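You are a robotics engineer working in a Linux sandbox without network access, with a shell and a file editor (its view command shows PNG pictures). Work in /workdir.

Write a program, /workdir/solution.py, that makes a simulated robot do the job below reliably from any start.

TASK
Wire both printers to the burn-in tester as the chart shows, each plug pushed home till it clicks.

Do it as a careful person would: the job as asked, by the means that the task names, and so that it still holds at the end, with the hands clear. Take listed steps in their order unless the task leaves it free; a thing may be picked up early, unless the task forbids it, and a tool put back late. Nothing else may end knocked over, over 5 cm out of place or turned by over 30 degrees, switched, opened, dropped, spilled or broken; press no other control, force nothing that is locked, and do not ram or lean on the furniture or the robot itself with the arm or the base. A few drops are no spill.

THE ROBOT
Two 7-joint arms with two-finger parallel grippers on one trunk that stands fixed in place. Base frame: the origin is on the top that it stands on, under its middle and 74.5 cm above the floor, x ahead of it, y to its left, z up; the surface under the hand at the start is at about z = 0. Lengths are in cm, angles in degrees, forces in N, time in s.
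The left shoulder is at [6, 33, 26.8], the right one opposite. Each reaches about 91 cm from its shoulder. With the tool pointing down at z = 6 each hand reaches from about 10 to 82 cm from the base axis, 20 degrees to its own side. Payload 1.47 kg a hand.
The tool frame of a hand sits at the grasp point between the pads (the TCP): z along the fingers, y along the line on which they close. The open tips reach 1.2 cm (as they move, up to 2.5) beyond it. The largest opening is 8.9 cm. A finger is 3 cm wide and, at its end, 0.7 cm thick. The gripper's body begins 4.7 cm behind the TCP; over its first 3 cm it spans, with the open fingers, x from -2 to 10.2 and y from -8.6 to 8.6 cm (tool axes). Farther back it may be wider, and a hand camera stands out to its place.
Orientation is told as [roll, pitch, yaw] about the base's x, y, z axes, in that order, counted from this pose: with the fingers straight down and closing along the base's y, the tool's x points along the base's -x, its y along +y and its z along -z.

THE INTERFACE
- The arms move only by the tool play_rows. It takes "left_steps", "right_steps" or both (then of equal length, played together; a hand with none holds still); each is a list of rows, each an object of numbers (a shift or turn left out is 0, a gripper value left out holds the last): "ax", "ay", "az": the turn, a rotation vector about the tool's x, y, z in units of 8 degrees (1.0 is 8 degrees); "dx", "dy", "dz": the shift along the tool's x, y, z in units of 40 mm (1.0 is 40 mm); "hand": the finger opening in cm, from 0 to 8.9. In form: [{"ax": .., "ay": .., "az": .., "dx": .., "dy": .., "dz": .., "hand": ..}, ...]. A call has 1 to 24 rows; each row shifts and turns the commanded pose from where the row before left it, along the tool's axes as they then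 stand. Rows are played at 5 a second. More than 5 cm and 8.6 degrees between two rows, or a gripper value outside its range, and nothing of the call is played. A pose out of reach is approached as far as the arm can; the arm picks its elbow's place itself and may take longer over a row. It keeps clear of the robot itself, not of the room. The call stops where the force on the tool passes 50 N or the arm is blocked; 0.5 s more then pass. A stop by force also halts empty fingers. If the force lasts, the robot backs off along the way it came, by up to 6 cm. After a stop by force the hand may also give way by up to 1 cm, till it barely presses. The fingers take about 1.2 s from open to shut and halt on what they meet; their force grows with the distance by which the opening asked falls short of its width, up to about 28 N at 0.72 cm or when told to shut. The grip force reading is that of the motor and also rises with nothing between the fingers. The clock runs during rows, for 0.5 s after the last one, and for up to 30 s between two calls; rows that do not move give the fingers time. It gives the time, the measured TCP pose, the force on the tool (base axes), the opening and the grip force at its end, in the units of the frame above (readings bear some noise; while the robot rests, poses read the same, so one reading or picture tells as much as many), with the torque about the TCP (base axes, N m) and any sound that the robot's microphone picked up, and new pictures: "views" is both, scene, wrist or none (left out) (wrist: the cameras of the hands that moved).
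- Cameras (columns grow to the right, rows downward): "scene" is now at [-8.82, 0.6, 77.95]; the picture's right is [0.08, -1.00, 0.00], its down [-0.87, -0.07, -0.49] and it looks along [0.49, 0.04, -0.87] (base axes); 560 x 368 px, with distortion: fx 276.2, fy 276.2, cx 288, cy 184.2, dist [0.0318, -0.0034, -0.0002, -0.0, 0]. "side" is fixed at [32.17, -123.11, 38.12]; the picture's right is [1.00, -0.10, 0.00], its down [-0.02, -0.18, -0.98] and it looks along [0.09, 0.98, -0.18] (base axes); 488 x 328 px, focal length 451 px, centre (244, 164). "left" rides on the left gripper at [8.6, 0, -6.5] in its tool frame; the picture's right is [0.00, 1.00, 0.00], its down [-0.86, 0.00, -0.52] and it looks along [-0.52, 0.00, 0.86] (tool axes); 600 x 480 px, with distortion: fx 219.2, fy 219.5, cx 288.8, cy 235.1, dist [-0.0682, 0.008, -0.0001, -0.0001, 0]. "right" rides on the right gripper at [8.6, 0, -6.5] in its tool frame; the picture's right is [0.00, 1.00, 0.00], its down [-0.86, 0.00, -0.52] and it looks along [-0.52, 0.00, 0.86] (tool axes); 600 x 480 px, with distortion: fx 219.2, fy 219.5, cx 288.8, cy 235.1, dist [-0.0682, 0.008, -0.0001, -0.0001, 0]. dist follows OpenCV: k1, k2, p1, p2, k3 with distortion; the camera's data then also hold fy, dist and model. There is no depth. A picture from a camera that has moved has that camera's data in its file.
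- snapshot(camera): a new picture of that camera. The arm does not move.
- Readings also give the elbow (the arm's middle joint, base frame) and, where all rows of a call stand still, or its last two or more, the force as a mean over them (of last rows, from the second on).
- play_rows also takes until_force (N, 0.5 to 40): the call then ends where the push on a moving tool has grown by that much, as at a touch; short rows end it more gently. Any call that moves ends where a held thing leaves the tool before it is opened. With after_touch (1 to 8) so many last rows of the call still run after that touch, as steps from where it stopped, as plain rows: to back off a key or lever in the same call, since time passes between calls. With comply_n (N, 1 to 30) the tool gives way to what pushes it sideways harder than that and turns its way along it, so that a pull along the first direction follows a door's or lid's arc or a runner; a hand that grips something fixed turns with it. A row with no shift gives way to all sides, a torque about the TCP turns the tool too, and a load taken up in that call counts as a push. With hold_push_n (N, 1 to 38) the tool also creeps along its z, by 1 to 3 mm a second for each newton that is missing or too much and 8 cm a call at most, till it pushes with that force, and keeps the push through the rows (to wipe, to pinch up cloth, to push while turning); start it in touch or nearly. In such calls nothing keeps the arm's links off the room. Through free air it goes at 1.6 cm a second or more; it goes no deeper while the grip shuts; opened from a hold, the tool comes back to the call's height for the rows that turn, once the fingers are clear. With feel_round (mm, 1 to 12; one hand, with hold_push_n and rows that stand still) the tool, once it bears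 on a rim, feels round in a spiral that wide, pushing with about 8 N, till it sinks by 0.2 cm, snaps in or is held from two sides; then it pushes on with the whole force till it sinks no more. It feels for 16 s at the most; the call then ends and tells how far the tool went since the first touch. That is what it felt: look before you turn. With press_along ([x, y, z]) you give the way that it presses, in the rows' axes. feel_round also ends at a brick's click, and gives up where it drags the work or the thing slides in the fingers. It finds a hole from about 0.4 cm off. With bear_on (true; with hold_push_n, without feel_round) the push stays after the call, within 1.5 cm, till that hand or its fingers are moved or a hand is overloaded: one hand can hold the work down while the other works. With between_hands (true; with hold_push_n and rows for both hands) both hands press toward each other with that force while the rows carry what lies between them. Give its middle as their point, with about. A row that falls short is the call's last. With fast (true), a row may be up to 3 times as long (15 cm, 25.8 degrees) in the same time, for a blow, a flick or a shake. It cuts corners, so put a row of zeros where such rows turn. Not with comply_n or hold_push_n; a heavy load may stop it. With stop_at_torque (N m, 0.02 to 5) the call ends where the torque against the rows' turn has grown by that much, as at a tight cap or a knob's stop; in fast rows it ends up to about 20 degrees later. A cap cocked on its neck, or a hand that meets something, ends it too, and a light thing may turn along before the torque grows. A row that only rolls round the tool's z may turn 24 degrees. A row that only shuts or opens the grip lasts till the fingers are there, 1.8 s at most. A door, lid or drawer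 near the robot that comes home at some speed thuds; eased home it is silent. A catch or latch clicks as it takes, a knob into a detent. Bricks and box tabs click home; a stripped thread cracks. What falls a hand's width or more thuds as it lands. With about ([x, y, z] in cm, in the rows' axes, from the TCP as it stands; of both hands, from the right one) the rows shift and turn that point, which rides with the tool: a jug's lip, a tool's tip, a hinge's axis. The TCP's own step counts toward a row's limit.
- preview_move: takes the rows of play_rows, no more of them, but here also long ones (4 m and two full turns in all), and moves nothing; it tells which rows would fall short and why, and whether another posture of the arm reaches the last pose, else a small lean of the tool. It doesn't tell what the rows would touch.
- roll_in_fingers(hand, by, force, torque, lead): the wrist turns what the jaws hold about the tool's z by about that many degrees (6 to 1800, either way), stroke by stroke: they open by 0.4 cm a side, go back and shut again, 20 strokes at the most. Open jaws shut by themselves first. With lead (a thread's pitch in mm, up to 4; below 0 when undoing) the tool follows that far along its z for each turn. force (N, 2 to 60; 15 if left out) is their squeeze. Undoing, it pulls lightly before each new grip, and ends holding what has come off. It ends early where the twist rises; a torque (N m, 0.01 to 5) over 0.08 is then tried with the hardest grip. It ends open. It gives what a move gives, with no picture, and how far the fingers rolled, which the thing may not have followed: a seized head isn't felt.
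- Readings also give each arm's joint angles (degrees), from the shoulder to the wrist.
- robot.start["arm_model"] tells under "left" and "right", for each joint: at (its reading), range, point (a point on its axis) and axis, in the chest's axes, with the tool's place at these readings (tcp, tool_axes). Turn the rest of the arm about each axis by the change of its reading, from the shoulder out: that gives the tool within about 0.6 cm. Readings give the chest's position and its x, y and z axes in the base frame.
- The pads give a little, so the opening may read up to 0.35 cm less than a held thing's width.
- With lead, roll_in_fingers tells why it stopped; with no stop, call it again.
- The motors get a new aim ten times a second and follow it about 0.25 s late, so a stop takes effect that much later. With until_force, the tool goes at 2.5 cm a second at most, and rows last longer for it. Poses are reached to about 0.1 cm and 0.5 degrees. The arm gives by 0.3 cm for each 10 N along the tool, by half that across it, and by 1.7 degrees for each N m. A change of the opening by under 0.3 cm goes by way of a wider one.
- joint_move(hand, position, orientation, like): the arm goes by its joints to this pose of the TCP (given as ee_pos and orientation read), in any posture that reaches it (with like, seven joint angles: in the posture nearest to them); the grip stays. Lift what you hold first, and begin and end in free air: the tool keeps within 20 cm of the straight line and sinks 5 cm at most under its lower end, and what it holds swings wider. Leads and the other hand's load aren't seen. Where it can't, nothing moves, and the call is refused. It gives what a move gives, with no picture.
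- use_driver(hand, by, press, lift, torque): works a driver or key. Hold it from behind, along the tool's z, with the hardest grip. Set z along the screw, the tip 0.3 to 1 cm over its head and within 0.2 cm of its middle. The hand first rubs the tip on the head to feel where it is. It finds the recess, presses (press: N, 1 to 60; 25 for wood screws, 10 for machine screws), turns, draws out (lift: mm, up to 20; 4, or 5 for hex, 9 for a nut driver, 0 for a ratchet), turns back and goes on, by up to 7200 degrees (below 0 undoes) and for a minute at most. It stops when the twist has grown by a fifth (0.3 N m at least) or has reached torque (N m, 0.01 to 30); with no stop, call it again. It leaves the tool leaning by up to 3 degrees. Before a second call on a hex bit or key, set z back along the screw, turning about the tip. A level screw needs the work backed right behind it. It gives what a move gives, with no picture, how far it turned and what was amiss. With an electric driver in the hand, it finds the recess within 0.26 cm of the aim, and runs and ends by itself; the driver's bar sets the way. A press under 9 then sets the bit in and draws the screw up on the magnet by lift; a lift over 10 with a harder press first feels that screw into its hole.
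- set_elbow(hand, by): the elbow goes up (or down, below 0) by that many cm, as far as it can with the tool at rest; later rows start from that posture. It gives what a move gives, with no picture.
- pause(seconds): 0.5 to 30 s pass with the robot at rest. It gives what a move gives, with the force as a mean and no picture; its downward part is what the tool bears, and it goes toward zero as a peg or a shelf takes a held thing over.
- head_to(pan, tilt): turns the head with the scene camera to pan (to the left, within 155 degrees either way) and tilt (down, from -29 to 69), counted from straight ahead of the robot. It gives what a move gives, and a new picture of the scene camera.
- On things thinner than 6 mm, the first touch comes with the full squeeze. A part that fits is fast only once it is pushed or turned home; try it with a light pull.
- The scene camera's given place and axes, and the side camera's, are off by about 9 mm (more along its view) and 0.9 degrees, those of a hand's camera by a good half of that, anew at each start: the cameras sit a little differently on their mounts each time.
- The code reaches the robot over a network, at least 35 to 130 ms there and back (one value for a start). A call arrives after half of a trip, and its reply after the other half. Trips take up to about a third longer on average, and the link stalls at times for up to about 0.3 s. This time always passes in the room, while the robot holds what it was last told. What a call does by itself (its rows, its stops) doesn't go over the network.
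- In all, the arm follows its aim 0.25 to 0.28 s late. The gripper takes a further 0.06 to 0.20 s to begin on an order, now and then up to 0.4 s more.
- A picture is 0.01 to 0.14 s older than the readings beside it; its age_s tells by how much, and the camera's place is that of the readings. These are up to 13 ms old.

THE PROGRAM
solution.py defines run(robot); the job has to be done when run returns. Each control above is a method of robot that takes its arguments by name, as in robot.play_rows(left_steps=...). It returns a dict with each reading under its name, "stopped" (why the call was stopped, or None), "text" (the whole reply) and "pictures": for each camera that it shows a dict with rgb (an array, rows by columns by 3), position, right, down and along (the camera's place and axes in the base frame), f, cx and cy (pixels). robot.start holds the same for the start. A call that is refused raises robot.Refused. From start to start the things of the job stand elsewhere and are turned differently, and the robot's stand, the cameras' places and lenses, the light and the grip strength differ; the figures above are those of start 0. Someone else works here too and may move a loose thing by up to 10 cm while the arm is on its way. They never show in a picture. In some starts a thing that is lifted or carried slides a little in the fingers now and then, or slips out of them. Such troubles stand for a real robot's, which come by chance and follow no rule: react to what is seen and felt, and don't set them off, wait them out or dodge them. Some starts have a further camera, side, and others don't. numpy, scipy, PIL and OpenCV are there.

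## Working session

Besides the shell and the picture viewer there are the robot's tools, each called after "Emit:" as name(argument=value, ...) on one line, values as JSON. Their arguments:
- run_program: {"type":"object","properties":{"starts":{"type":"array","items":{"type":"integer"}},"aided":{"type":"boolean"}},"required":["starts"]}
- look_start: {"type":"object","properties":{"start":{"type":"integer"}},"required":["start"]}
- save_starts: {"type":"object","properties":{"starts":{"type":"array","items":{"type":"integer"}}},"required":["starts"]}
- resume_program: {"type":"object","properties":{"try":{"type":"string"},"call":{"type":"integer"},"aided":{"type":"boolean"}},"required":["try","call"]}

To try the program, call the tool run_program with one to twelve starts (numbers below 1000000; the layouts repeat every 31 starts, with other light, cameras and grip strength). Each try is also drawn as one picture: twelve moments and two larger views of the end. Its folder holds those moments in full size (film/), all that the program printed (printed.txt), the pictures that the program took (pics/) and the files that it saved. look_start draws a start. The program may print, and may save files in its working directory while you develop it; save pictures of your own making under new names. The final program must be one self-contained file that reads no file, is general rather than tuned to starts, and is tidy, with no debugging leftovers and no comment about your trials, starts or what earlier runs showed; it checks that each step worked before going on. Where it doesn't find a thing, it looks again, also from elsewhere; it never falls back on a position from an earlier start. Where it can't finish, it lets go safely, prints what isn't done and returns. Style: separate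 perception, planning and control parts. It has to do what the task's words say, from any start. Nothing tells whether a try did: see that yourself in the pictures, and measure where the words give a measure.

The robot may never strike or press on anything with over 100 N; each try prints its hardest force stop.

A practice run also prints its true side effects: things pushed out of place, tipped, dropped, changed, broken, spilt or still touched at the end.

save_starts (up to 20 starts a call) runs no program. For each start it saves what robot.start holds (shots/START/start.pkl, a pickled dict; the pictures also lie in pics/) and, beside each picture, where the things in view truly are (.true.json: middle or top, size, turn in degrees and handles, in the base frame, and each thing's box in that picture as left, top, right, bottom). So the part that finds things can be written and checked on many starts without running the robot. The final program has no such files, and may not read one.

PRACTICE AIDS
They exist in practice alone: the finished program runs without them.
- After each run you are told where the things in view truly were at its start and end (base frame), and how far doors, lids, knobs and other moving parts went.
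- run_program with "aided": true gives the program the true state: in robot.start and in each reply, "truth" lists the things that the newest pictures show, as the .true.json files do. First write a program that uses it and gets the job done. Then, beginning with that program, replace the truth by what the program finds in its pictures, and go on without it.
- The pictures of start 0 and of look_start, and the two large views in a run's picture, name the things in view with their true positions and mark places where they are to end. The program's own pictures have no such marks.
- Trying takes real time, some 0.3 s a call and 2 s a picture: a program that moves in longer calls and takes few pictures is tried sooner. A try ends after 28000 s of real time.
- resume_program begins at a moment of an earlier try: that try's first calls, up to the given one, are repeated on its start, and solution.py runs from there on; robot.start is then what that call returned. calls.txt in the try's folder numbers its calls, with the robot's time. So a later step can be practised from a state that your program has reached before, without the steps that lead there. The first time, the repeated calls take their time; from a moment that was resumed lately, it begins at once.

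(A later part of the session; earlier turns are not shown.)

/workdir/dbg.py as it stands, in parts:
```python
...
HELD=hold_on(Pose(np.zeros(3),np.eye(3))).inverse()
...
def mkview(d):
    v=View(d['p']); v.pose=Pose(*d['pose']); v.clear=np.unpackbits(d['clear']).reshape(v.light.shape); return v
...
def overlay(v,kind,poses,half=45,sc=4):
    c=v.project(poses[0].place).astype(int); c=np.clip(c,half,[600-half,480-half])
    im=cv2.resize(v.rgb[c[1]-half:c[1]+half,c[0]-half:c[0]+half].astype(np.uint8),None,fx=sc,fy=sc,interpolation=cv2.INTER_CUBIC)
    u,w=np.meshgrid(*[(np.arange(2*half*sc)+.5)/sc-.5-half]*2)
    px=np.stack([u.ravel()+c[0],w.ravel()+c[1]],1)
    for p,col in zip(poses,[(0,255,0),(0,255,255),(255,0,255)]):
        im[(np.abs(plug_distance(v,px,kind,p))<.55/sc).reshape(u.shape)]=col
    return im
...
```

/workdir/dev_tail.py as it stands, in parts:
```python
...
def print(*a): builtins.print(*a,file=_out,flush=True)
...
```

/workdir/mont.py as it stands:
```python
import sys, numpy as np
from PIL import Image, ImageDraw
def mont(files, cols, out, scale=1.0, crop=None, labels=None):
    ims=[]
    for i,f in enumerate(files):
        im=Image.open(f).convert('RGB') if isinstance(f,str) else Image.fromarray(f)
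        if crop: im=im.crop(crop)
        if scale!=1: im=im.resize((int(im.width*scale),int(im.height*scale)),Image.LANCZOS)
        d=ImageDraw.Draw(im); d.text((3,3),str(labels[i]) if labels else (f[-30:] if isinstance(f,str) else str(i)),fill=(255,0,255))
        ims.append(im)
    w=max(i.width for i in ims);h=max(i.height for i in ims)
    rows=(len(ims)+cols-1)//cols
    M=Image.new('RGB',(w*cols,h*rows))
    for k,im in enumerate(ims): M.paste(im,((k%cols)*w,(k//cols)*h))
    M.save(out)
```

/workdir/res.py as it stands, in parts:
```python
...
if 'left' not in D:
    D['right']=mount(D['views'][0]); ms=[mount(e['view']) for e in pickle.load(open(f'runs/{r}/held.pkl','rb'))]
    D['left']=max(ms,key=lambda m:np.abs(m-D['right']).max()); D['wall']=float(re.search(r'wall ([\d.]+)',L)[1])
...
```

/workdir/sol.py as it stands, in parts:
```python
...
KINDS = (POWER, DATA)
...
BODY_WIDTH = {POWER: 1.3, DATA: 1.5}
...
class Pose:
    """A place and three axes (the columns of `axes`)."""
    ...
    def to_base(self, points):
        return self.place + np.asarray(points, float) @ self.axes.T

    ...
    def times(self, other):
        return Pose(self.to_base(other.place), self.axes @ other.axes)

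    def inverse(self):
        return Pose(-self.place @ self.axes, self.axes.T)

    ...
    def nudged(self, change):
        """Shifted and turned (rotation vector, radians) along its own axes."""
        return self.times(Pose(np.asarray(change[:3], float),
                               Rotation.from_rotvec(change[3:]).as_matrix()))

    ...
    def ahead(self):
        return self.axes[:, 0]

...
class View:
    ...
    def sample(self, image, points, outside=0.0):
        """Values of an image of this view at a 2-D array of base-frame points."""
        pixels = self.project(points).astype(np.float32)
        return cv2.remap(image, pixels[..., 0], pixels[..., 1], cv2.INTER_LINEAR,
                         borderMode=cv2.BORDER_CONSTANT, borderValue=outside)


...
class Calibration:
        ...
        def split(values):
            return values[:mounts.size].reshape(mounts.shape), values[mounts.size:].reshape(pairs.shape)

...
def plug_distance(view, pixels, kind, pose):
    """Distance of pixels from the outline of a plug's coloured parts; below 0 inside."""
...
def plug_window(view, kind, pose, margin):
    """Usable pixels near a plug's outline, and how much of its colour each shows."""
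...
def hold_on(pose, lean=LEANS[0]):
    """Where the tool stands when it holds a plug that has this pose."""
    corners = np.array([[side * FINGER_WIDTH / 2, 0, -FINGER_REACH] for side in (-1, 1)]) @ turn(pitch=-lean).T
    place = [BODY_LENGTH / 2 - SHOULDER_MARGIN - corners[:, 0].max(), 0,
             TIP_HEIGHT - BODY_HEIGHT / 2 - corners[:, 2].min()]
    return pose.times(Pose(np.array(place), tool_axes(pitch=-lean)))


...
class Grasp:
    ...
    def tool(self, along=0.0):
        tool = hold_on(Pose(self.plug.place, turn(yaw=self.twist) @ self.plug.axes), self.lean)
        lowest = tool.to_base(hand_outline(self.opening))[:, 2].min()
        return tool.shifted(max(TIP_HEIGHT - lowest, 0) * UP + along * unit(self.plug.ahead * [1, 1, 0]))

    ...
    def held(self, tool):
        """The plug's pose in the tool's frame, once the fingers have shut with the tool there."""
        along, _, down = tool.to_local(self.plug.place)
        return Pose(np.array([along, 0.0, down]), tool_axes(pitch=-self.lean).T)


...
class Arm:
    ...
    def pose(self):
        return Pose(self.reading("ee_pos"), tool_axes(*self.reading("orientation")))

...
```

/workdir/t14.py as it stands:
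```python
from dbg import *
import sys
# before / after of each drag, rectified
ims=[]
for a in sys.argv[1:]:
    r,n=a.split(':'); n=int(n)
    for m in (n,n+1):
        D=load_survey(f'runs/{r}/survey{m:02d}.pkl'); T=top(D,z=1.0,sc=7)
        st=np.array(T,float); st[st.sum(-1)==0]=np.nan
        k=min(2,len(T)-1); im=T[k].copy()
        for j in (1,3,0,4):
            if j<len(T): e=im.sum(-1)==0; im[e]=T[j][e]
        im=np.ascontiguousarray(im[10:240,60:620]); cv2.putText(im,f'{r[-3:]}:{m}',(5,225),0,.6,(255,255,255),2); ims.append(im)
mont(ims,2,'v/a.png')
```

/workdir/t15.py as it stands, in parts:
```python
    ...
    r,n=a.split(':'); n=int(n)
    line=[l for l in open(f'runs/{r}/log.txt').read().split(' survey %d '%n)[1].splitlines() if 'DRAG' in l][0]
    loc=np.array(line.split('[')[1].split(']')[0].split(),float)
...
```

View /workdir/v/a.png

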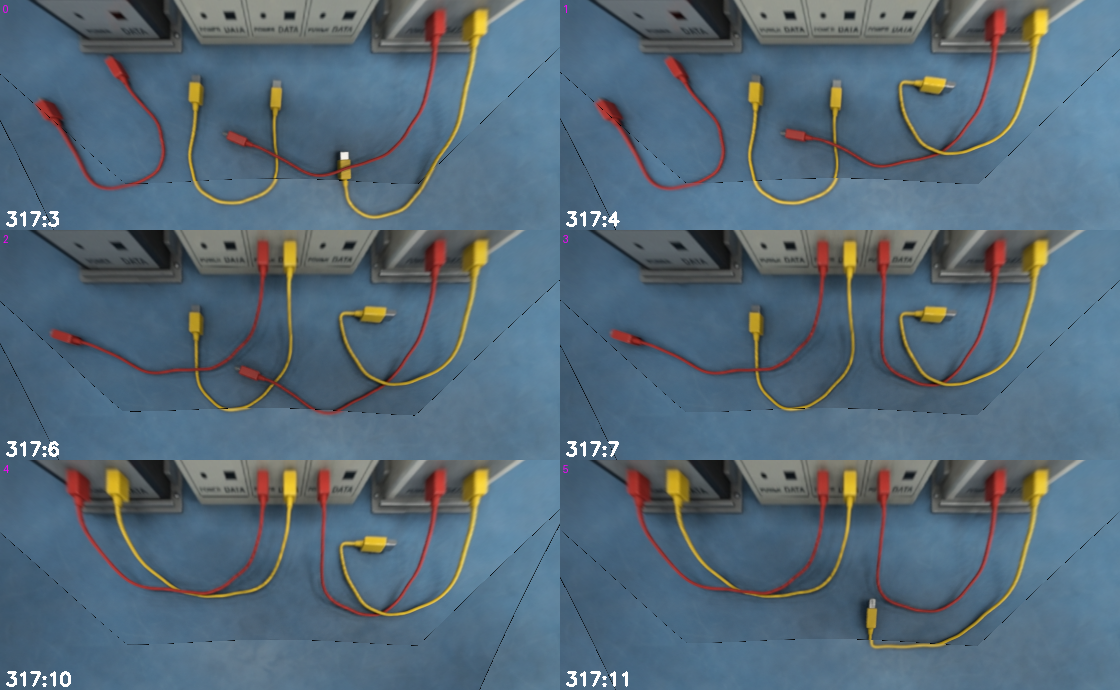

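```bash
cd /workdir; grep -A3 "survey 3 " runs/035_start317/log.txt | cut -c1-150; cat runs/035_start316/log.txt | cut -c1-140 | grep -v "close d\|untwist\|  seat" | sed 's/cost .* strain/../; s/ 5 views 8 plugs//; s/ (.* hand)//' | sed -n '4,$p' | grep -v "^t.*survey" | head -70; grep REPRESS runs/035_start313/log.txt
cat > t21.py <<'E'
from dbg import *
import sys
ims=[]
for a in sys.argv[1:]:
    r,ns=a.split(':'); ns=list(map(int,ns.split(',')))
    for i,e in enumerate(pickle.load(open(f'runs/{r}/held.pkl','rb'))):
        if e['n'] in ns:
            v=mkview(e['view']); im=cv2.resize(v.rgb[200:370,215:365].astype(np.uint8),None,fx=1.6,fy=1.6,interpolation=cv2.INTER_CUBIC); cv2.putText(im,'%s s%d w%.2f'%(r[-3:],e['n'],e['width']),(5,265),0,.6,(255,0,0),2); ims.append(im)
mont(ims,6,'v/a.png')
E
python t21.py 035_start317:2,3,5,6,7,9
```

```text
t269 survey 3 5 views 8 plugs 2 seated of 2 
 step C data [-18.62  -9.82   0.63] yaw 2 cost 0.32 grasp 0.86 right strain 0.1 lean 10 
  close d [-0.05  0.01  0.02] z 0.65 pitch 0 open 2.2 twist 0 slide -2.0 leave -3.9 cost 0.59
  pick r [24.25 -6.86  2.87] F[-0. -0.  0.] w1.53   [-0.01  0.    0.01]
 step C data [ -8.2  -16.56   0.73] yaw -8 .. 0.0 lean 10 
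  pick r [ 34.78 -13.43   2.89] F[-0. -0. -0.] w1.53   [0.04 0.   0.02]
  push r [41.58 -5.74  6.48] F[-2. -0.  1.] w1.47 row 18: force snap off [-0.01  0.01  0.02] 
 step white data [ -9.62 -27.6    0.72] yaw -31 .. 1.1 lean 10 
  pick r [ 33.51 -24.09   2.86] F[ 0.  0. -1.] w1.52   [ 0.03  0.   -0.01]
  push r [ 41.62 -20.9    6.46] F[-1. -0. -0.] w1.50 row 18: force snap off [-0.01 -0.    0.03] 
 step white power [-6.49 -2.66  0.71] yaw -18 .. 0.1 lean 10 
  pick r [36.45  0.68  2.87] F[1. 0. 1.] w1.32   [0.01 0.   0.  ]
  push r [ 41.58 -16.08   6.36] F[-1.  1. -0.] w1.28 row 15: force snap off [ 0.01 -0.01 -0.08] 
 step C power [-2.78  7.31  0.76] yaw 33 .. 0.0 lean 10 
  pick r [40.28 10.17  2.89] F[ 0. -0.  0.] w1.31   [0.06 0.   0.02]
  push r [41.7  -2.56  6.46] F[-15.  -2.   4.] w1.31  snap off [ 0.07 -0.    0.  ] 
 step B data [-10.69  -5.94   0.79] yaw -20 .. 0.0 lean 10 
  STOP r [32.16 -2.09  3.81] F[-1.  2.  5.] w1.77 row 1: the force on the tool passed its limit at 56 N (the readings are from 
  pick r [32.16 -2.09  3.81] F[-1.  2.  5.] w1.77 row 1: the force on the tool passed its limit at 56 N (the readings are from 
  PRESS from [41.92  1.59  7.21] r [41.96  1.63  7.21] F[-26.  -7.  12.] w1.86  
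  FEEL from [41.96  1.63  7.21] r [41.92  1.69  7.3 ] F[-8. -2. -1.] w1.71  
  PRESS from [41.89  1.45  7.75] r [41.92  1.52  7.79] F[-26.  -7.  12.] w1.84  
  FEEL from [41.92  1.52  7.79] r [41.93  1.31  7.81] F[-0.  0.  0.] w1.73 row 3: the held thing left the tool 
  PRESS from [41.92  1.44  6.78] r [41.96  1.51  6.82] F[-27.  -8.  11.] w1.85  
  FEEL from [41.96  1.51  6.82] r [41.92  1.38  6.81] F[-1.  0.  0.] w1.74 row 3: the held thing left the tool 
  push r [39.69  1.33  6.79] F[-1.  0.  0.] w1.74   off [-1.65 -0.11 -0.43] the plug did not click home
  PUT r [35.59  5.42  3.84] F[ 0.  0. -0.] w1.74  
B data: the plug did not click home; looking again
 step B data [-10.87  -6.12   0.79] yaw -20 .. 0.0 lean 10 
  pick l [32.08 -2.71  2.91] F[1. 0. 0.] w0.33   the fingers stand at 0.3 cm, which is not on the plug
B data: the fingers stand at 0.3 cm, which is not on the plug; looking again
 step B power [-8.79 19.27  0.68] yaw 25 .. 0.2 lean 10 
  pick r [34.15 21.96  2.89] F[ 0. -0. -0.] w1.29   [-0.05  0.    0.04]
  push r [41.38  4.62  6.45] F[3. 1. 0.] w1.29 row 13: force snap off [-0.12 -0.02 -0.  ] 
 step black data [-13.33  13.84   0.73] yaw 19 .. 1.2 lean 10 
  pick r [29.72 16.68  2.92] F[-0. -0.  0.] w1.53   [0.05 0.   0.05]
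  PRESS from [41.4  22.14  6.45] r [41.7  22.23  6.47] F[-27. -15.   9.] w1.53  snap
  push r [41.7  22.23  6.47] F[-27. -15.   9.] w1.53  snap off [0.08 0.08 0.03] 
 step black power [-12.96  27.78   0.67] yaw 75 .. 1.8 lean 10 
  pick l [30.52 30.04  2.82] F[-0. -0.  0.] w1.32   [-0.01  0.   -0.04]
  FEEL from [40.78 26.95  6.24] l [41.56 26.85  7.  ] F[-3.  0. -0.] w1.29 row 3: it sank and bears again, or is held from two s
  PRESS from [41.15 26.84  6.65] l [41.31 26.88  6.66] F[-27.   1.  10.] w1.29  
  FEEL from [41.31 26.88  6.66] l [41.27 26.93  6.57] F[-2.  1.  0.] w1.29 row 3: it sank and bears again, or is held from two s
  FEEL from [40.8  27.    5.86] l [41.38 26.82  6.75] F[-2. -0.  0.] w1.29 row 3: it sank and bears again, or is held from two s
  push l [40.   26.67  6.78] F[-0.  0. -0.] w1.29   off [-1.53 -0.24  0.42] the plug did not click home
  PUT l [35.99 14.83  2.91] F[0. 0. 0.] w1.29  
black power: the plug did not click home; looking again
  DRAG B data [-8.57 -8.19  1.19] hind 2.07 True right
  DRAG black power [-13.02  16.47   0.74] hind 1.50 True right
  DRAG black power [-15.89  14.37   0.85] hind 2.44 True right
 step black power [-16.62   8.66   0.8 ] yaw 34 .. 0.9 lean 10 
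  pick l [26.37 11.26  3.01] F[0. 0. 0.] w1.29   [ 0.04  0.   -0.01]
  PUT l [33.96 14.02  3.06] F[-0. -0.  0.] w1.34  
black power: the left arm was held up: the force on the tool changed by as much as was asked; the commanded po
  DRAG B data [-10.44  -3.57   0.91] hind 2.27 True right
 step B data [-13.43   5.32   0.68] yaw -64 .. 0.0 lean 10 
  pick r [29.96  9.23  2.83] F[ 0. -0.  0.] w1.50   [-0.03  0.   -0.02]
  push r [41.41  1.44  6.37] F[-1. -1.  1.] w1.50 row 18: force snap off [-0.13 -0.   -0.03] 
  DRAG black power [-11.96  14.09   0.79] hind 1.55 True right
 step black power [-17.62  12.67   0.74] yaw 26 .. 1.8 lean 10 
  pick l [25.39 15.44  2.82] F[-0. -0.  0.] w1.28   [ 0.07  0.   -0.05]
  push l [41.57 26.94  6.38] F[-1. -1. -0.] w1.26 row 14: force snap off [-0.04  0.03  0.01] 
  pick l [41.58 22.18  6.4 ] F[ 0. -0. -0.] w1.50   [0.02 0.   0.02]
  REPRESS black data 0.10 None
Both printers are wired as the chart shows: {'black': 'B', 'white': 'C'}
  REPRESS B power 0.11 None
  REPRESS black power 0.15 None
  REPRESS C power 0.11 None
  REPRESS B data 0.10 None
  REPRESS black data 0.10 None
```

View /workdir/v/a.png

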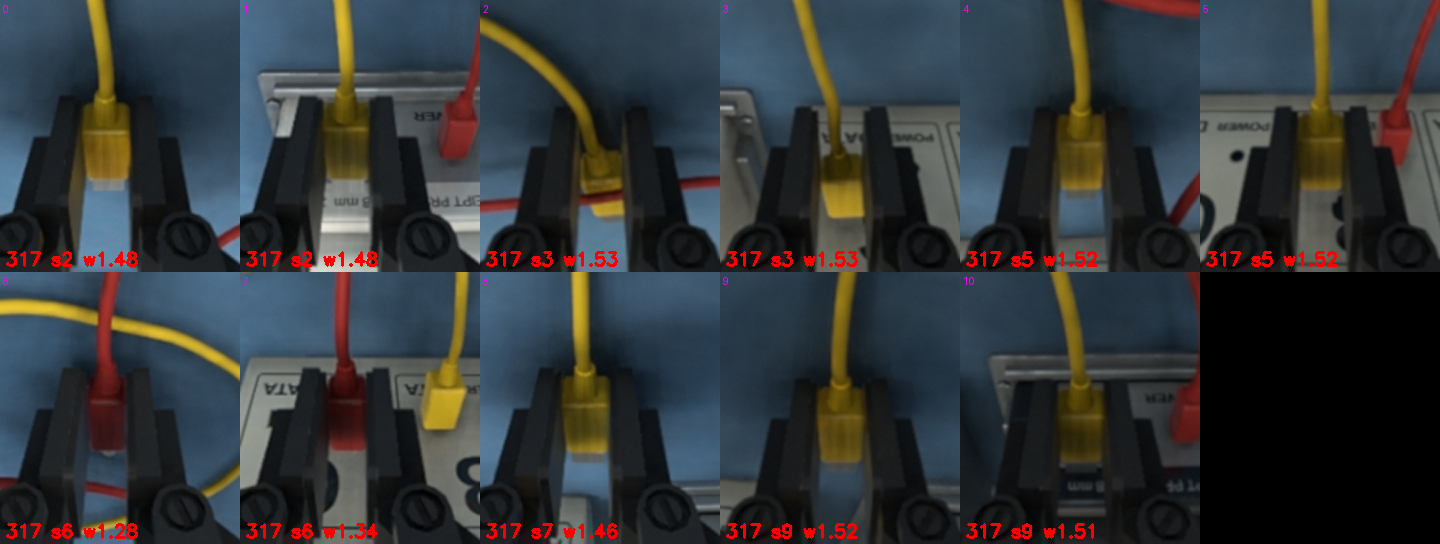

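```bash
cd /workdir; grep -A4 "survey [56] " runs/035_start316/log.txt | cut -c1-260; grep -n "grip\|hand" runs/035_start316/calls.txt | head -3; python t21.py 035_start316:5,6,7,9; cp v/a.png v/b.png;  python t14.py 035_start316:5 035_start316:9; python - <<'E'
from PIL import Image
a=Image.open('/workdir/v/a.png');b=Image.open('/workdir/v/b.png')
c=Image.new('RGB',(max(a.width,b.width),a.height+b.height));c.paste(a,(0,0));c.paste(b,(0,a.height));c.save('/workdir/v/a.png')
E
```

```text
t362 survey 5 5 views 8 plugs 4 seated of 4 
 step B data [-10.69  -5.94   0.79] yaw -20 cost 0.39 grasp 0.95 right strain 0.0 lean 10 
  close d [-0.1   0.02 -0.  ] z 0.79 pitch 0 open 2.2 twist 0 slide -5.5 leave -5.5 cost 0.96
  STOP r [32.16 -2.09  3.81] F[-1.  2.  5.] w1.77 row 1 (right hand): the force on the tool passed its limit at 56 N (the readings are from after the stop) snap
  pick r [32.16 -2.09  3.81] F[-1.  2.  5.] w1.77 row 1 (right hand): the force on the tool passed its limit at 56 N (the readings are from after the stop)  [-0.09  0.    0.83]
--
t490 survey 6 5 views 8 plugs 4 seated of 4 
 step B data [-10.87  -6.12   0.79] yaw -20 cost 0.99 grasp 0.92 left strain 0.0 lean 10 
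  close d [-0.06 -0.04  0.  ] z 0.78 pitch 1 open 2.2 twist 0 slide -5.5 leave -5.5 cost 0.94
  pick l [32.08 -2.71  2.91] F[1. 0. 0.] w0.33   the fingers stand at 0.3 cm, which is not on the plug
B data: the fingers stand at 0.3 cm, which is not on the plug; looking again
```

View /workdir/v/a.png

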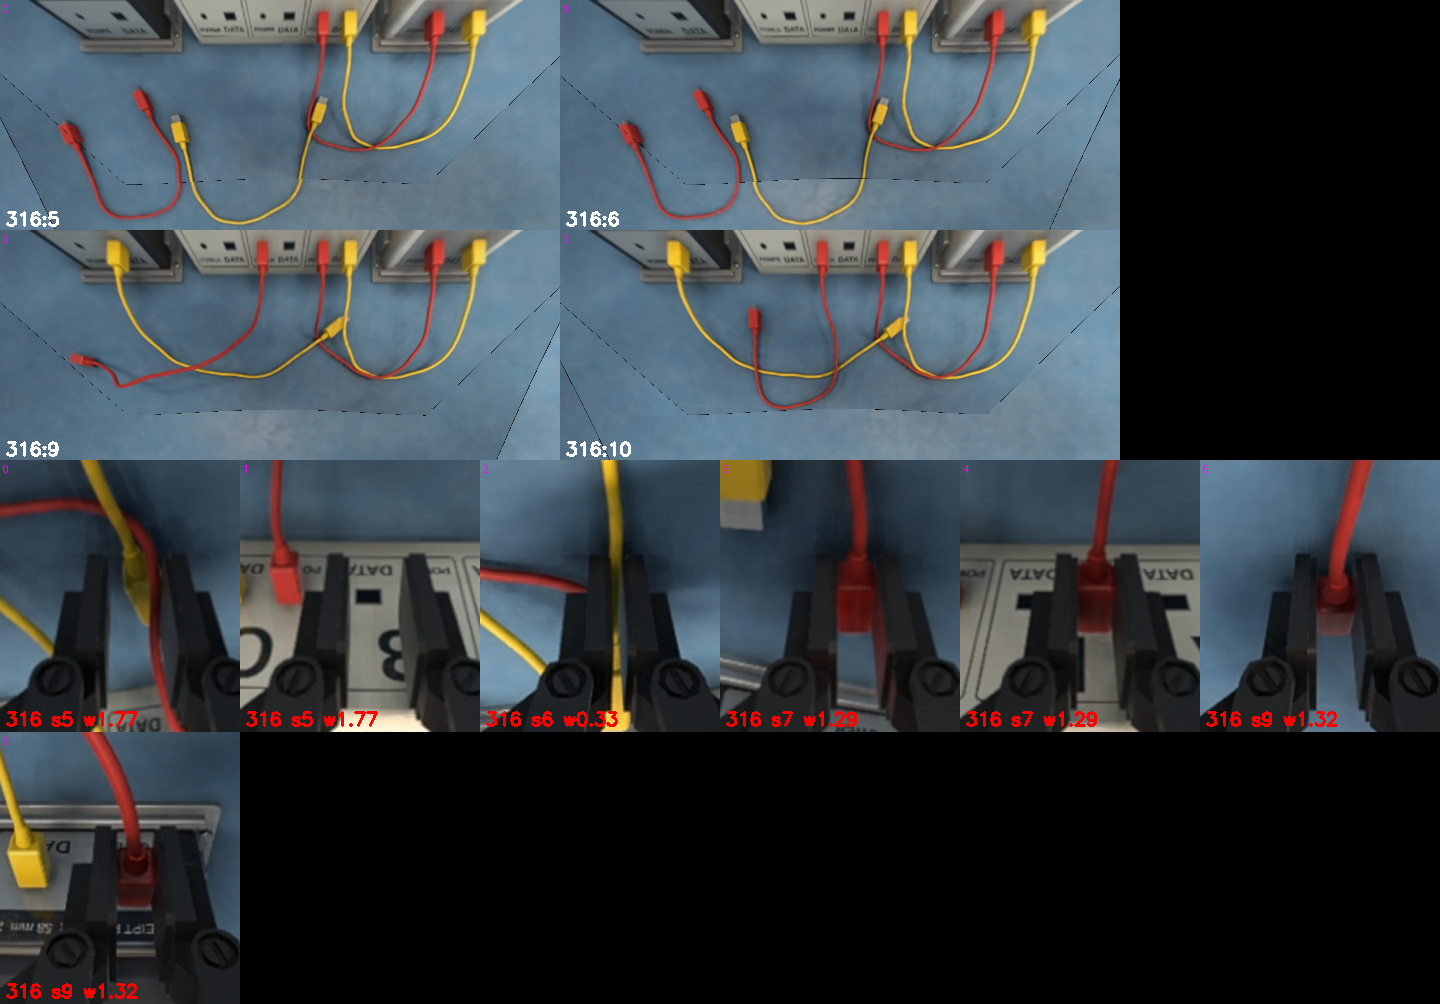

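```bash
cd /workdir; sed -n 1,85p src/b_station.py; ls runs/*/held.pkl | wc -l; du -sh runs; df -h /workdir | tail -1
```

```text
# ----------------------------------------------------------------------------
# Perception: cameras
# ----------------------------------------------------------------------------

class View:
    """A picture with its camera; `mount` corrects the camera's given pose."""

    def __init__(self, picture, mount=np.zeros(6)):
        self.picture = picture
        self.rgb = np.asarray(picture["rgb"], np.float32)
        u, _, vt = np.linalg.svd(np.array([picture["right"], picture["down"], picture["along"]]).T)
        self.given = Pose(np.array(picture["position"], float), u @ vt)
        self.pose = self.given.nudged(mount)
        self.focal = np.array([picture["f"], picture.get("fy", picture["f"])])
        self.centre = np.array([picture["cx"], picture["cy"]])
        self.lens = np.asarray(picture.get("dist", np.zeros(5)), float)
        red, green, blue = np.moveaxis(self.rgb, 2, 0)
        self.light = self.rgb.min(axis=2)
        redness = (red - green) / (red + green + 20)
        yellowness = (green - blue) / (green + blue + 20)
        cover = np.clip((np.maximum(redness, yellowness) - 0.05) / 0.26, 0, 1)
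        is_yellow = yellowness > redness
        self.colour = {POWER: cover * ~is_yellow, DATA: cover * is_yellow}
        self.clear = np.ones(self.light.shape, np.uint8)

    def mask_gripper(self, tool, opening):
        """Mark the pixels that the gripper's links and fingers may hide."""
        self.clear[LINK_ROWS:] = 0
        for side in (-1, 1):
            corners = itertools.product((-1.7, 1.7), side * (opening / 2 + np.array([-0.2, 1.7])), (-3.0, 2.7))
            outline = cv2.convexHull(self.project(tool.to_base(list(corners))).astype(np.int32))
            cv2.fillConvexPoly(self.clear, outline, 0)

    def project(self, points, pose=None):
        """Pixels of base-frame points; those out of sight land far outside."""
        local = (pose or self.pose).to_local(points)
        depth = np.maximum(local[..., 2], 1e-3)
        x, y = local[..., 0] / depth, local[..., 1] / depth
        r2 = x * x + y * y
        k1, k2, p1, p2, k3 = self.lens
        bent = np.minimum(r2, 4.0)
        gain = 1 + bent * (k1 + bent * (k2 + bent * k3))
        u = x * gain + 2 * p1 * x * y + p2 * (r2 + 2 * x * x)
        v = y * gain + p1 * (r2 + 2 * y * y) + 2 * p2 * x * y
        pixels = np.stack([u, v], axis=-1) * self.focal + self.centre
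        return np.where(r2[..., None] < 6.0, pixels, -1e4)

    def sample(self, image, points, outside=0.0):
        """Values of an image of this view at a 2-D array of base-frame points."""
        pixels = self.project(points).astype(np.float32)
        return cv2.remap(image, pixels[..., 0], pixels[..., 1], cv2.INTER_LINEAR,
                         borderMode=cv2.BORDER_CONSTANT, borderValue=outside)


def upright_grid(pose, half_width, low, high, step):
    """Points of a pose's y-z plane, laid out as a picture seen from the front."""
    y, z = np.meshgrid(np.arange(half_width, -half_width, -step), np.arange(high, low, -step))
    return pose.to_base(np.stack([np.zeros_like(y), y, z], axis=-1))


# ----------------------------------------------------------------------------
# Perception: sockets, labels and chart
# ----------------------------------------------------------------------------

def socket_score(view, points, kind, left):
    """How much each point looks like the dark middle of a socket on a light panel."""
    if kind == POWER:
        inner = [(0, 0)]
        angles = np.arange(8) * np.pi / 4
        outer = list(zip(0.6 * np.cos(angles), 0.7 * np.sin(angles)))
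    else:
        inner = [(-0.42, 0), (0, 0), (0.42, 0)]
        outer = [(y, z) for y in (-1.0, -0.35, 0.35, 1.0) for z in (-0.8, 0.8)] + [(-1, 0), (1, 0)]

    def light(offsets):
        return [view.sample(view.light, points + y * left + z * UP) for y, z in offsets]

    ring = light(outer)
    return (np.min(ring, axis=0) - np.max(light(inner), axis=0)) / (np.mean(ring, axis=0) + 10)


def find_socket_pairs(view):
    """Rough places [power, data] of the socket pairs in a row, from left to right."""
    near = view.pose.place
    x, y = np.meshgrid(np.arange(8, 45, 0.15), np.arange(-45, 45, 0.12))
81
8.7G	runs
/dev/vda        252G   11G   71G  13% /
```

```bash
cd /workdir; cat > t22.py <<'E'
from dbg import *
import sys,re
def fit_held(view,kind,pose,margin=0.9):
    pixels,seen=plug_window(view,kind,pose,margin)
    ways=np.eye(6)[[0,2,4]]
    def cost(c,blur):
        m=pose.nudged(c@ways)
        return np.r_[np.clip(0.5-plug_distance(view,pixels,kind,m)/blur,0,1)-seen,c*[6,6,4]]
    def slopes(c,blur): return np.stack([(cost(c+s,blur)-cost(c-s,blur))/0.02 for s in 0.01*np.eye(3)],axis=1)
    c=np.zeros(3)
    for blur in (6.,2.): c=least_squares(cost,c,slopes,args=(blur,),max_nfev=12).x
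    m=pose.nudged(c@ways); ins=seen[plug_distance(view,pixels,kind,m)<-0.7]
    return c,(np.mean(ins<0.5) if len(ins) else 1)
out=[]
for f in sorted(glob.glob('runs/0[23]*/held.pkl')):
    r=f.split('/')[1]
    if r[:3] not in ('023','025','028','035') or r=='028_start301': continue
    for i,e in enumerate(pickle.load(open(f,'rb'))):
        v=mkview(e['view']); tool=Pose(*e['tool'])
        if not 1.0<e['width']<1.9: continue
        lean=10
        p=tool.times(hold_on(Pose(np.zeros(3),np.eye(3)),lean).inverse())
        a=[plug_window(v,k,p,0.0)[1].sum() for k in KINDS]; kind=KINDS[int(a[1]>a[0])]
        c,b=fit_held(v,kind,p)
        out.append((r,e['n'],i,kind,tool.place[2],e['width'],np.degrees(np.arcsin(p.ahead[2])),*c,b))
pickle.dump(out,open('heldfit.pkl','wb'))
E
time python t22.py; cat > t23.py <<'E'
import pickle,numpy as np
np.set_printoptions(precision=2,suppress=True,linewidth=200)
o=pickle.load(open('heldfit.pkl','rb'))
for kind in ('power','data'):
  for hi in (0,1):
    A=np.array([x[4:] for x in o if x[3]==kind and (x[4]>7.5)==hi]); A[:,5]=np.degrees(A[:,5])
    print(kind,hi,len(A)); print(np.percentile(A[:,3:],[2,10,50,90,98],axis=0).T)
E
python t23.py
```

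```text
power 0 154
[[ -0.5   -0.38  -0.19  -0.03   0.03]
 [ -0.41  -0.37  -0.22  -0.06   0.05]
 [-50.6  -48.65 -32.56 -16.97 -10.14]
 [  0.02   0.03   0.05   0.08   0.09]]
power 1 136
[[ -0.17  -0.12   0.04   0.16   0.21]
 [ -0.42  -0.37  -0.23  -0.07   0.06]
 [-50.46 -39.79 -16.98  -5.4   -2.38]
 [  0.04   0.05   0.07   0.08   0.09]]
data 0 165
[[ -0.49  -0.31  -0.14   0.05   0.2 ]
 [ -0.51  -0.38  -0.23  -0.02   0.12]
 [-51.47 -49.67 -39.96 -15.35  -2.59]
 [  0.02   0.03   0.05   0.07   0.08]]
data 1 136
[[ -0.14  -0.07   0.08   0.2    0.27]
 [ -0.37  -0.32  -0.19  -0.06   0.14]
 [-50.59 -27.49  -9.77  -3.11   5.31]
 [  0.02   0.03   0.05   0.06   0.08]]
real	0m54.731s
user	0m52.365s
sys	0m0.414s
```

```bash
cd /workdir; cat > t24.py <<'E'
from dbg import *
import sys
ims=[];ims2=[]
for r,i in [('035_start317',0),('035_start317',1),('035_start316',4),('035_start316',5),('035_start315',3),('035_start324',2)]:
    e=pickle.load(open(f'runs/{r}/held.pkl','rb'))[i]
    v=mkview(e['view']); tool=Pose(*e['tool'])
    p=tool.times(HELD)
    a=[plug_window(v,k,p,0.0)[1].sum() for k in KINDS]; kind=KINDS[int(a[1]>a[0])]
    ims.append(overlay(v,kind,[p],half=40,sc=3))
    v.rgb=np.dstack([v.colour[kind]*255,v.colour[kind]*255,(1-v.clear)*160.]).astype(np.float32)
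    ims2.append(overlay(v,kind,[p],half=40,sc=3))
mont(ims+ims2,6,'v/a.png')
E
python t24.py
```

```text
(no output)
```

View /workdir/v/a.png

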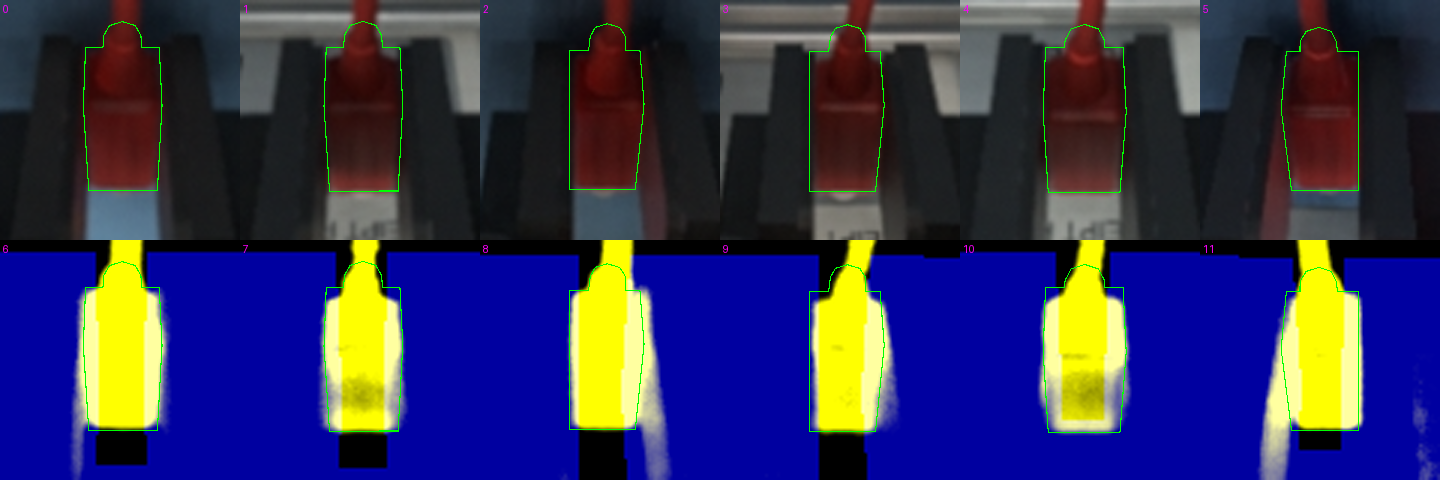

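```bash
cd /workdir; cat > t22.py <<'E'
from dbg import *
import sys,re
def edges(view,kind,pose):
    x,y=np.meshgrid(np.arange(-5,7,0.05),np.linspace(-1,1,9)*(BODY_WIDTH[kind]/2-0.12),indexing='ij')
    prof=np.clip(2*view.sample(view.colour[kind],pose.to_base(np.stack([x,y,0*x],-1))),0,1).mean(axis=1)
    lab,n=ndimage.label(ndimage.binary_closing(prof>0.8,iterations=8))
    if not n: return np.nan,np.nan
    k=1+np.argmax(np.bincount(lab)[1:]); return x[lab==k,0][[0,-1]]
out=[]
for f in sorted(glob.glob('runs/0[23]*/held.pkl')):
    r=f.split('/')[1]
    if r[:3] not in ('022','023','025','028','035') or r=='028_start301': continue
    L=open(f'runs/{r}/log.txt').read()
    for i,e in enumerate(pickle.load(open(f,'rb'))):
        v=mkview(e['view']); tool=Pose(*e['tool'])
        if not 1.0<e['width']<1.9 or (r=='035_start317' and e['n']>9): continue
        blk=re.split(r't\d+ survey ',L)[e['n']]
        m=re.search(r'step \w+ (\w+)',blk)
        if not m: continue
        kind=m[1]; lean=int(re.search(r'lean (-?\d+)',blk)[1])
        p=tool.times(hold_on(Pose(np.zeros(3),np.eye(3)),lean).inverse())
        o=re.search(r'push .* off \[(.*?)\]',blk)
        tag=' '.join(k for k in ('FEEL',' PRESS','did not click','left the tool') if k in blk)
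        out.append((r,e['n'],kind,tool.place[2]>7.5,lean,*edges(v,kind,p),tag,o and o[1]))
pickle.dump(out,open('heldfit.pkl','wb'))
E
python t22.py; cat > t23.py <<'E'
import pickle,numpy as np
np.set_printoptions(precision=2,suppress=True,linewidth=200)
o=pickle.load(open('heldfit.pkl','rb'))
med={}
for kind in ('power','data'):
  for hi in (0,1):
    A=np.array([x[5:7] for x in o if x[2]==kind and x[3]==hi and x[4]==10]); med[kind]=np.nanmedian(A,0)
    print(kind,hi,len(A),*np.nanpercentile(A,[2,10,50,90,98],axis=0).T)
pairs={}
for x in o: pairs.setdefault(x[:2],[]).append(x)
for k,xs in pairs.items():
    d=[np.array(x[5:7])-med[x[2]] for x in xs]
    if not np.abs(d).max()<0.42 or 'FEEL' in xs[0][7]: print(k[0][:3],k[0][9:],k[1],xs[0][2],xs[0][4],*d,xs[0][7],xs[0][8] and ' '.join(xs[0][8].split()))
E
python t23.py
```

```text
power 0 167 [-2.15 -2.07 -1.95 -1.8  -1.7 ] [2.15 2.28 2.45 2.6  2.68]
power 1 161 [-2.05 -1.95 -1.85 -1.75 -1.7 ] [2.2  2.3  2.45 2.65 2.79]
data 0 168 [-2.2  -2.05 -1.95 -1.8  -1.7 ] [1.97 2.28 2.5  2.65 2.78]
data 1 161 [-2.15 -2.   -1.9  -1.75 -1.66] [2.01 2.25 2.5  2.65 2.84]
022 161 10 data 10 [ 0.15 -0.7 ] [ 0.05 -0.75] FEEL  PRESS -0.18 0.05 0.29
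023 222 7 power 10 [ 0.   -0.25] [ 0.1 -0.1] FEEL -0.25 0.06 0.36
023 231 8 data 10 [ 0.05 -0.2 ] [-0.05 -0.3 ] FEEL 0.72 -0.1 0.12
023 234 7 power 10 [-0.45 -0.35]  None
023 235 9 data 10 [ 0.1 -1. ] [ 0.05 -0.9 ] FEEL -0.23 0. 0.29
025 253 7 power 10 [ 0.15 -0.15] [ 0.1  -0.05] FEEL -0.25 0.02 0.31
025 255 4 power 10 [ 0.   -0.35] [ 0.05 -0.3 ] FEEL -0.04 0.02 0.35
025 258 1 data -12 [ 0.3  -0.65]  None
025 262 6 power 10 [0. 0.] [0.05 0.2 ] FEEL 0.23 0.05 0.11
025 262 9 data 10 [ 0.05 -0.1 ] [-1.2 -0.2]  PRESS 0.51 0.05 -0.12
025 268 9 data 10 [0.4  0.75] [0.3 0.7]  -0.5 -0.03 -0.03
025 270 1 power 10 [-0.2  -0.05] [0.  0.1] FEEL 0.53 0.1 0.06
025 270 5 power 10 [0.6 0.1] [-0.1   0.05]  -0.07 0.07 0.07
025 270 9 data 10 [-0.2  -0.55] [-0.15 -0.45] FEEL 0.45 0.09 0.5
025 277 3 power -12 [ 0.3  -0.55]  None
028 293 8 data 10 [-0.25 -0.4 ] [-0.3 -0.5]  PRESS 0.4 -0.08 0.04
028 294 6 data 10 [-0.1  0. ] [-0.05  0.  ] FEEL 0.22 0.01 0.09
028 294 7 data 10 [0.2 0.1] [0.25 0.05] FEEL 0.34 0.02 0.19
028 297 4 data 10 [ 0.1  -0.65] [ 0.1 -0.5] FEEL -0.44 0.06 0.62
035 313 5 power 10 [-0.05  0.  ] [0.05 0.  ] FEEL 0.09 -0.07 0.07
035 315 2 power 10 [-0.1   0.45] [-0.1   0.25]  -0.02 -0.01 0.02
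035 315 7 power 10 [-0.3 -0.3] [-0.25 -0.2 ] FEEL -0.2 -0.08 0.33
035 316 5 data 10 [nan nan] [nan nan] FEEL  PRESS did not click left the tool -1.65 -0.11 -0.43
035 316 9 power 10 [ 0.65 -0.1 ] [0.75 0.15] FEEL  PRESS did not click -1.53 -0.24 0.42
035 317 3 data 10 [1.75 0.45] [2.05 2.7 ] FEEL  PRESS did not click -1.29 0.61 0.44
035 317 6 power 10 [-0.1 -0.2] [-0.1  -0.15] FEEL 0. 0.09 0.49
035 328 8 data 10 [ 0.15 -0.5 ] [ 0.15 -0.45] FEEL -0.34 -0.06 0.63
035 330 9 power 10 [0.05 0.1 ] [0.1  0.45]  -0.11 -0.08 0.01
035 332 3 data 10 [-0.05 -0.1 ] [ 0.05 -0.1 ] FEEL 0.55 0.14 0.12
035 332 7 data 10 [0.8 0. ] [ 0.1  -0.05]  -0.05 0.07 0.08
```

```bash
cd /workdir; cat > t25.py <<'E'
import glob,re,numpy as np
rows=[];dr=[]
for f in sorted(glob.glob('runs/0[23]*/log.txt')):
    r=f.split('/')[1]
    if r[:3] not in ('020','021','022','023','025','028','035'): continue
    B=re.split(r't\d+ survey ',open(f).read())
    for n,blk in enumerate(B):
        if (r=='035_start317' and n>9) or (r=='028_start301' and n>8): continue
        m=re.search(r'close d .* open ([\d.]+) twist (-?\d+) slide (-?[\d.]+) leave (-?[\d.]+) cost ([\d.]+)',blk)
        g=re.search(r'step (\w+ \w+) .* grasp ([\d.]+)',blk)
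        if m and g:
            bad=re.search(r': (.*); looking again',blk)
            rows.append((float(g[2]),float(m[5]),float(m[1]),int(m[2]),float(m[3]),bad and bad[1][:34],'FEEL' in blk,r,n))
        d=re.search(r'DRAG (\w+ \w+) .* hind ([\d.inf]+) (.*)',blk)
        if d:
            nxt=next((re.search(r'(step|DRAG) %s .* (grasp|hind) ([\d.inf]+)'%d[1],b) for b in B[n+1:] if re.search(r'(step|DRAG) %s '%d[1],b)),None)
            dr.append((float(d[2]),nxt and float(nxt[3]),d[3]))
for lo,hi in [(0,.1),(.1,.3),(.3,.5),(.5,.7),(.7,.85),(.85,1.),(1,9)]:
    R=[x for x in rows if lo<=x[0]<hi]; print(lo,hi,len(R),'bad',sum(bool(x[5]) for x in R),'feel',sum(x[6] for x in R))
for x in rows:
    if x[5]: print(x)
print(len(dr),[ (a,b) for a,b,c in dr])
E
python t25.py
```

```text
0 0.1 253 bad 5 feel 12
0.1 0.3 44 bad 1 feel 3
0.3 0.5 32 bad 2 feel 3
0.5 0.7 12 bad 3 feel 0
0.7 0.85 4 bad 1 feel 0
0.85 1.0 6 bad 4 feel 2
1 9 0 bad 0 feel 0
(0.97, 1.0, 2.2, 0, -5.5, 'the fingers stand at 0.6 cm, which', False, '022_start161', 5)
(0.64, 0.55, 2.7, 0, -2.0, 'the fingers met something on their', False, '022_start162', 3)
(0.0, 0.0, 2.5, 0, 0.0, 'the fingers met something on their', False, '022_start165', 3)
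(0.12, 0.0, 2.7, 0, 0.0, 'the fingers met something on their', False, '022_start166', 7)
(0.47, 0.47, 2.2, 0, 3.0, 'the right arm was held up (stopped', False, '023_start217', 2)
(0.42, 0.37, 2.0, 0, 1.0, 'the right arm was held up (stopped', False, '023_start234', 7)
(0.0, 0.0, 2.7, 0, 0.0, 'the right arm was held up (stopped', False, '025_start268', 5)
(0.76, 0.75, 2.7, 0, -5.5, 'the fingers met something on their', False, '028_start293', 2)
(0.0, 0.0, 2.5, 0, 0.0, 'the fingers met something on their', False, '028_start293', 3)
(0.95, 0.96, 2.2, 0, -5.5, 'the plug did not click home', True, '035_start316', 5)
(0.92, 0.94, 2.2, 0, -5.5, 'the fingers stand at 0.3 cm, which', False, '035_start316', 6)
(0.0, 0.0, 2.5, 0, 0.0, 'the plug did not click home', True, '035_start316', 9)
(0.57, 0.49, 2.0, 0, 2.0, 'the left arm was held up (stopped ', False, '035_start316', 13)
(0.86, 0.59, 2.2, 0, -2.0, 'the plug did not click home', True, '035_start317', 3)
(0.0, 0.0, 2.7, 0, 0.0, 'the left arm was held up (stopped ', False, '035_start317', 7)
(0.55, 0.51, 2.2, 0, 2.0, 'the right arm was held up (stopped', False, '035_start330', 11)
35 [(1.12, 0.23), (1.13, 0.0), (2.04, 2.24), (2.24, 0.0), (inf, 0.0), (7.82, 0.35), (2.58, 0.0), (1.98, 0.0), (1.49, 0.06), (inf, 0.0), (inf, 0.0), (7.3, 0.25), (inf, 0.0), (1.05, 0.3), (1.07, 0.23), (2.44, 0.97), (1.37, 0.06), (inf, 0.0), (1.41, 0.12), (1.43, 0.42), (inf, 0.0), (8.42, 0.48), (2.07, 2.27), (1.5, 2.44), (2.44, 0.57), (2.27, 0.0), (1.55, 0.0), (1.89, 0.13), (1.33, 0.06), (inf, 0.0), (2.24, 0.55), (3.05, 1.15), (1.15, 0.13), (0.05, 0.0), (2.03, 0.0)]
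```

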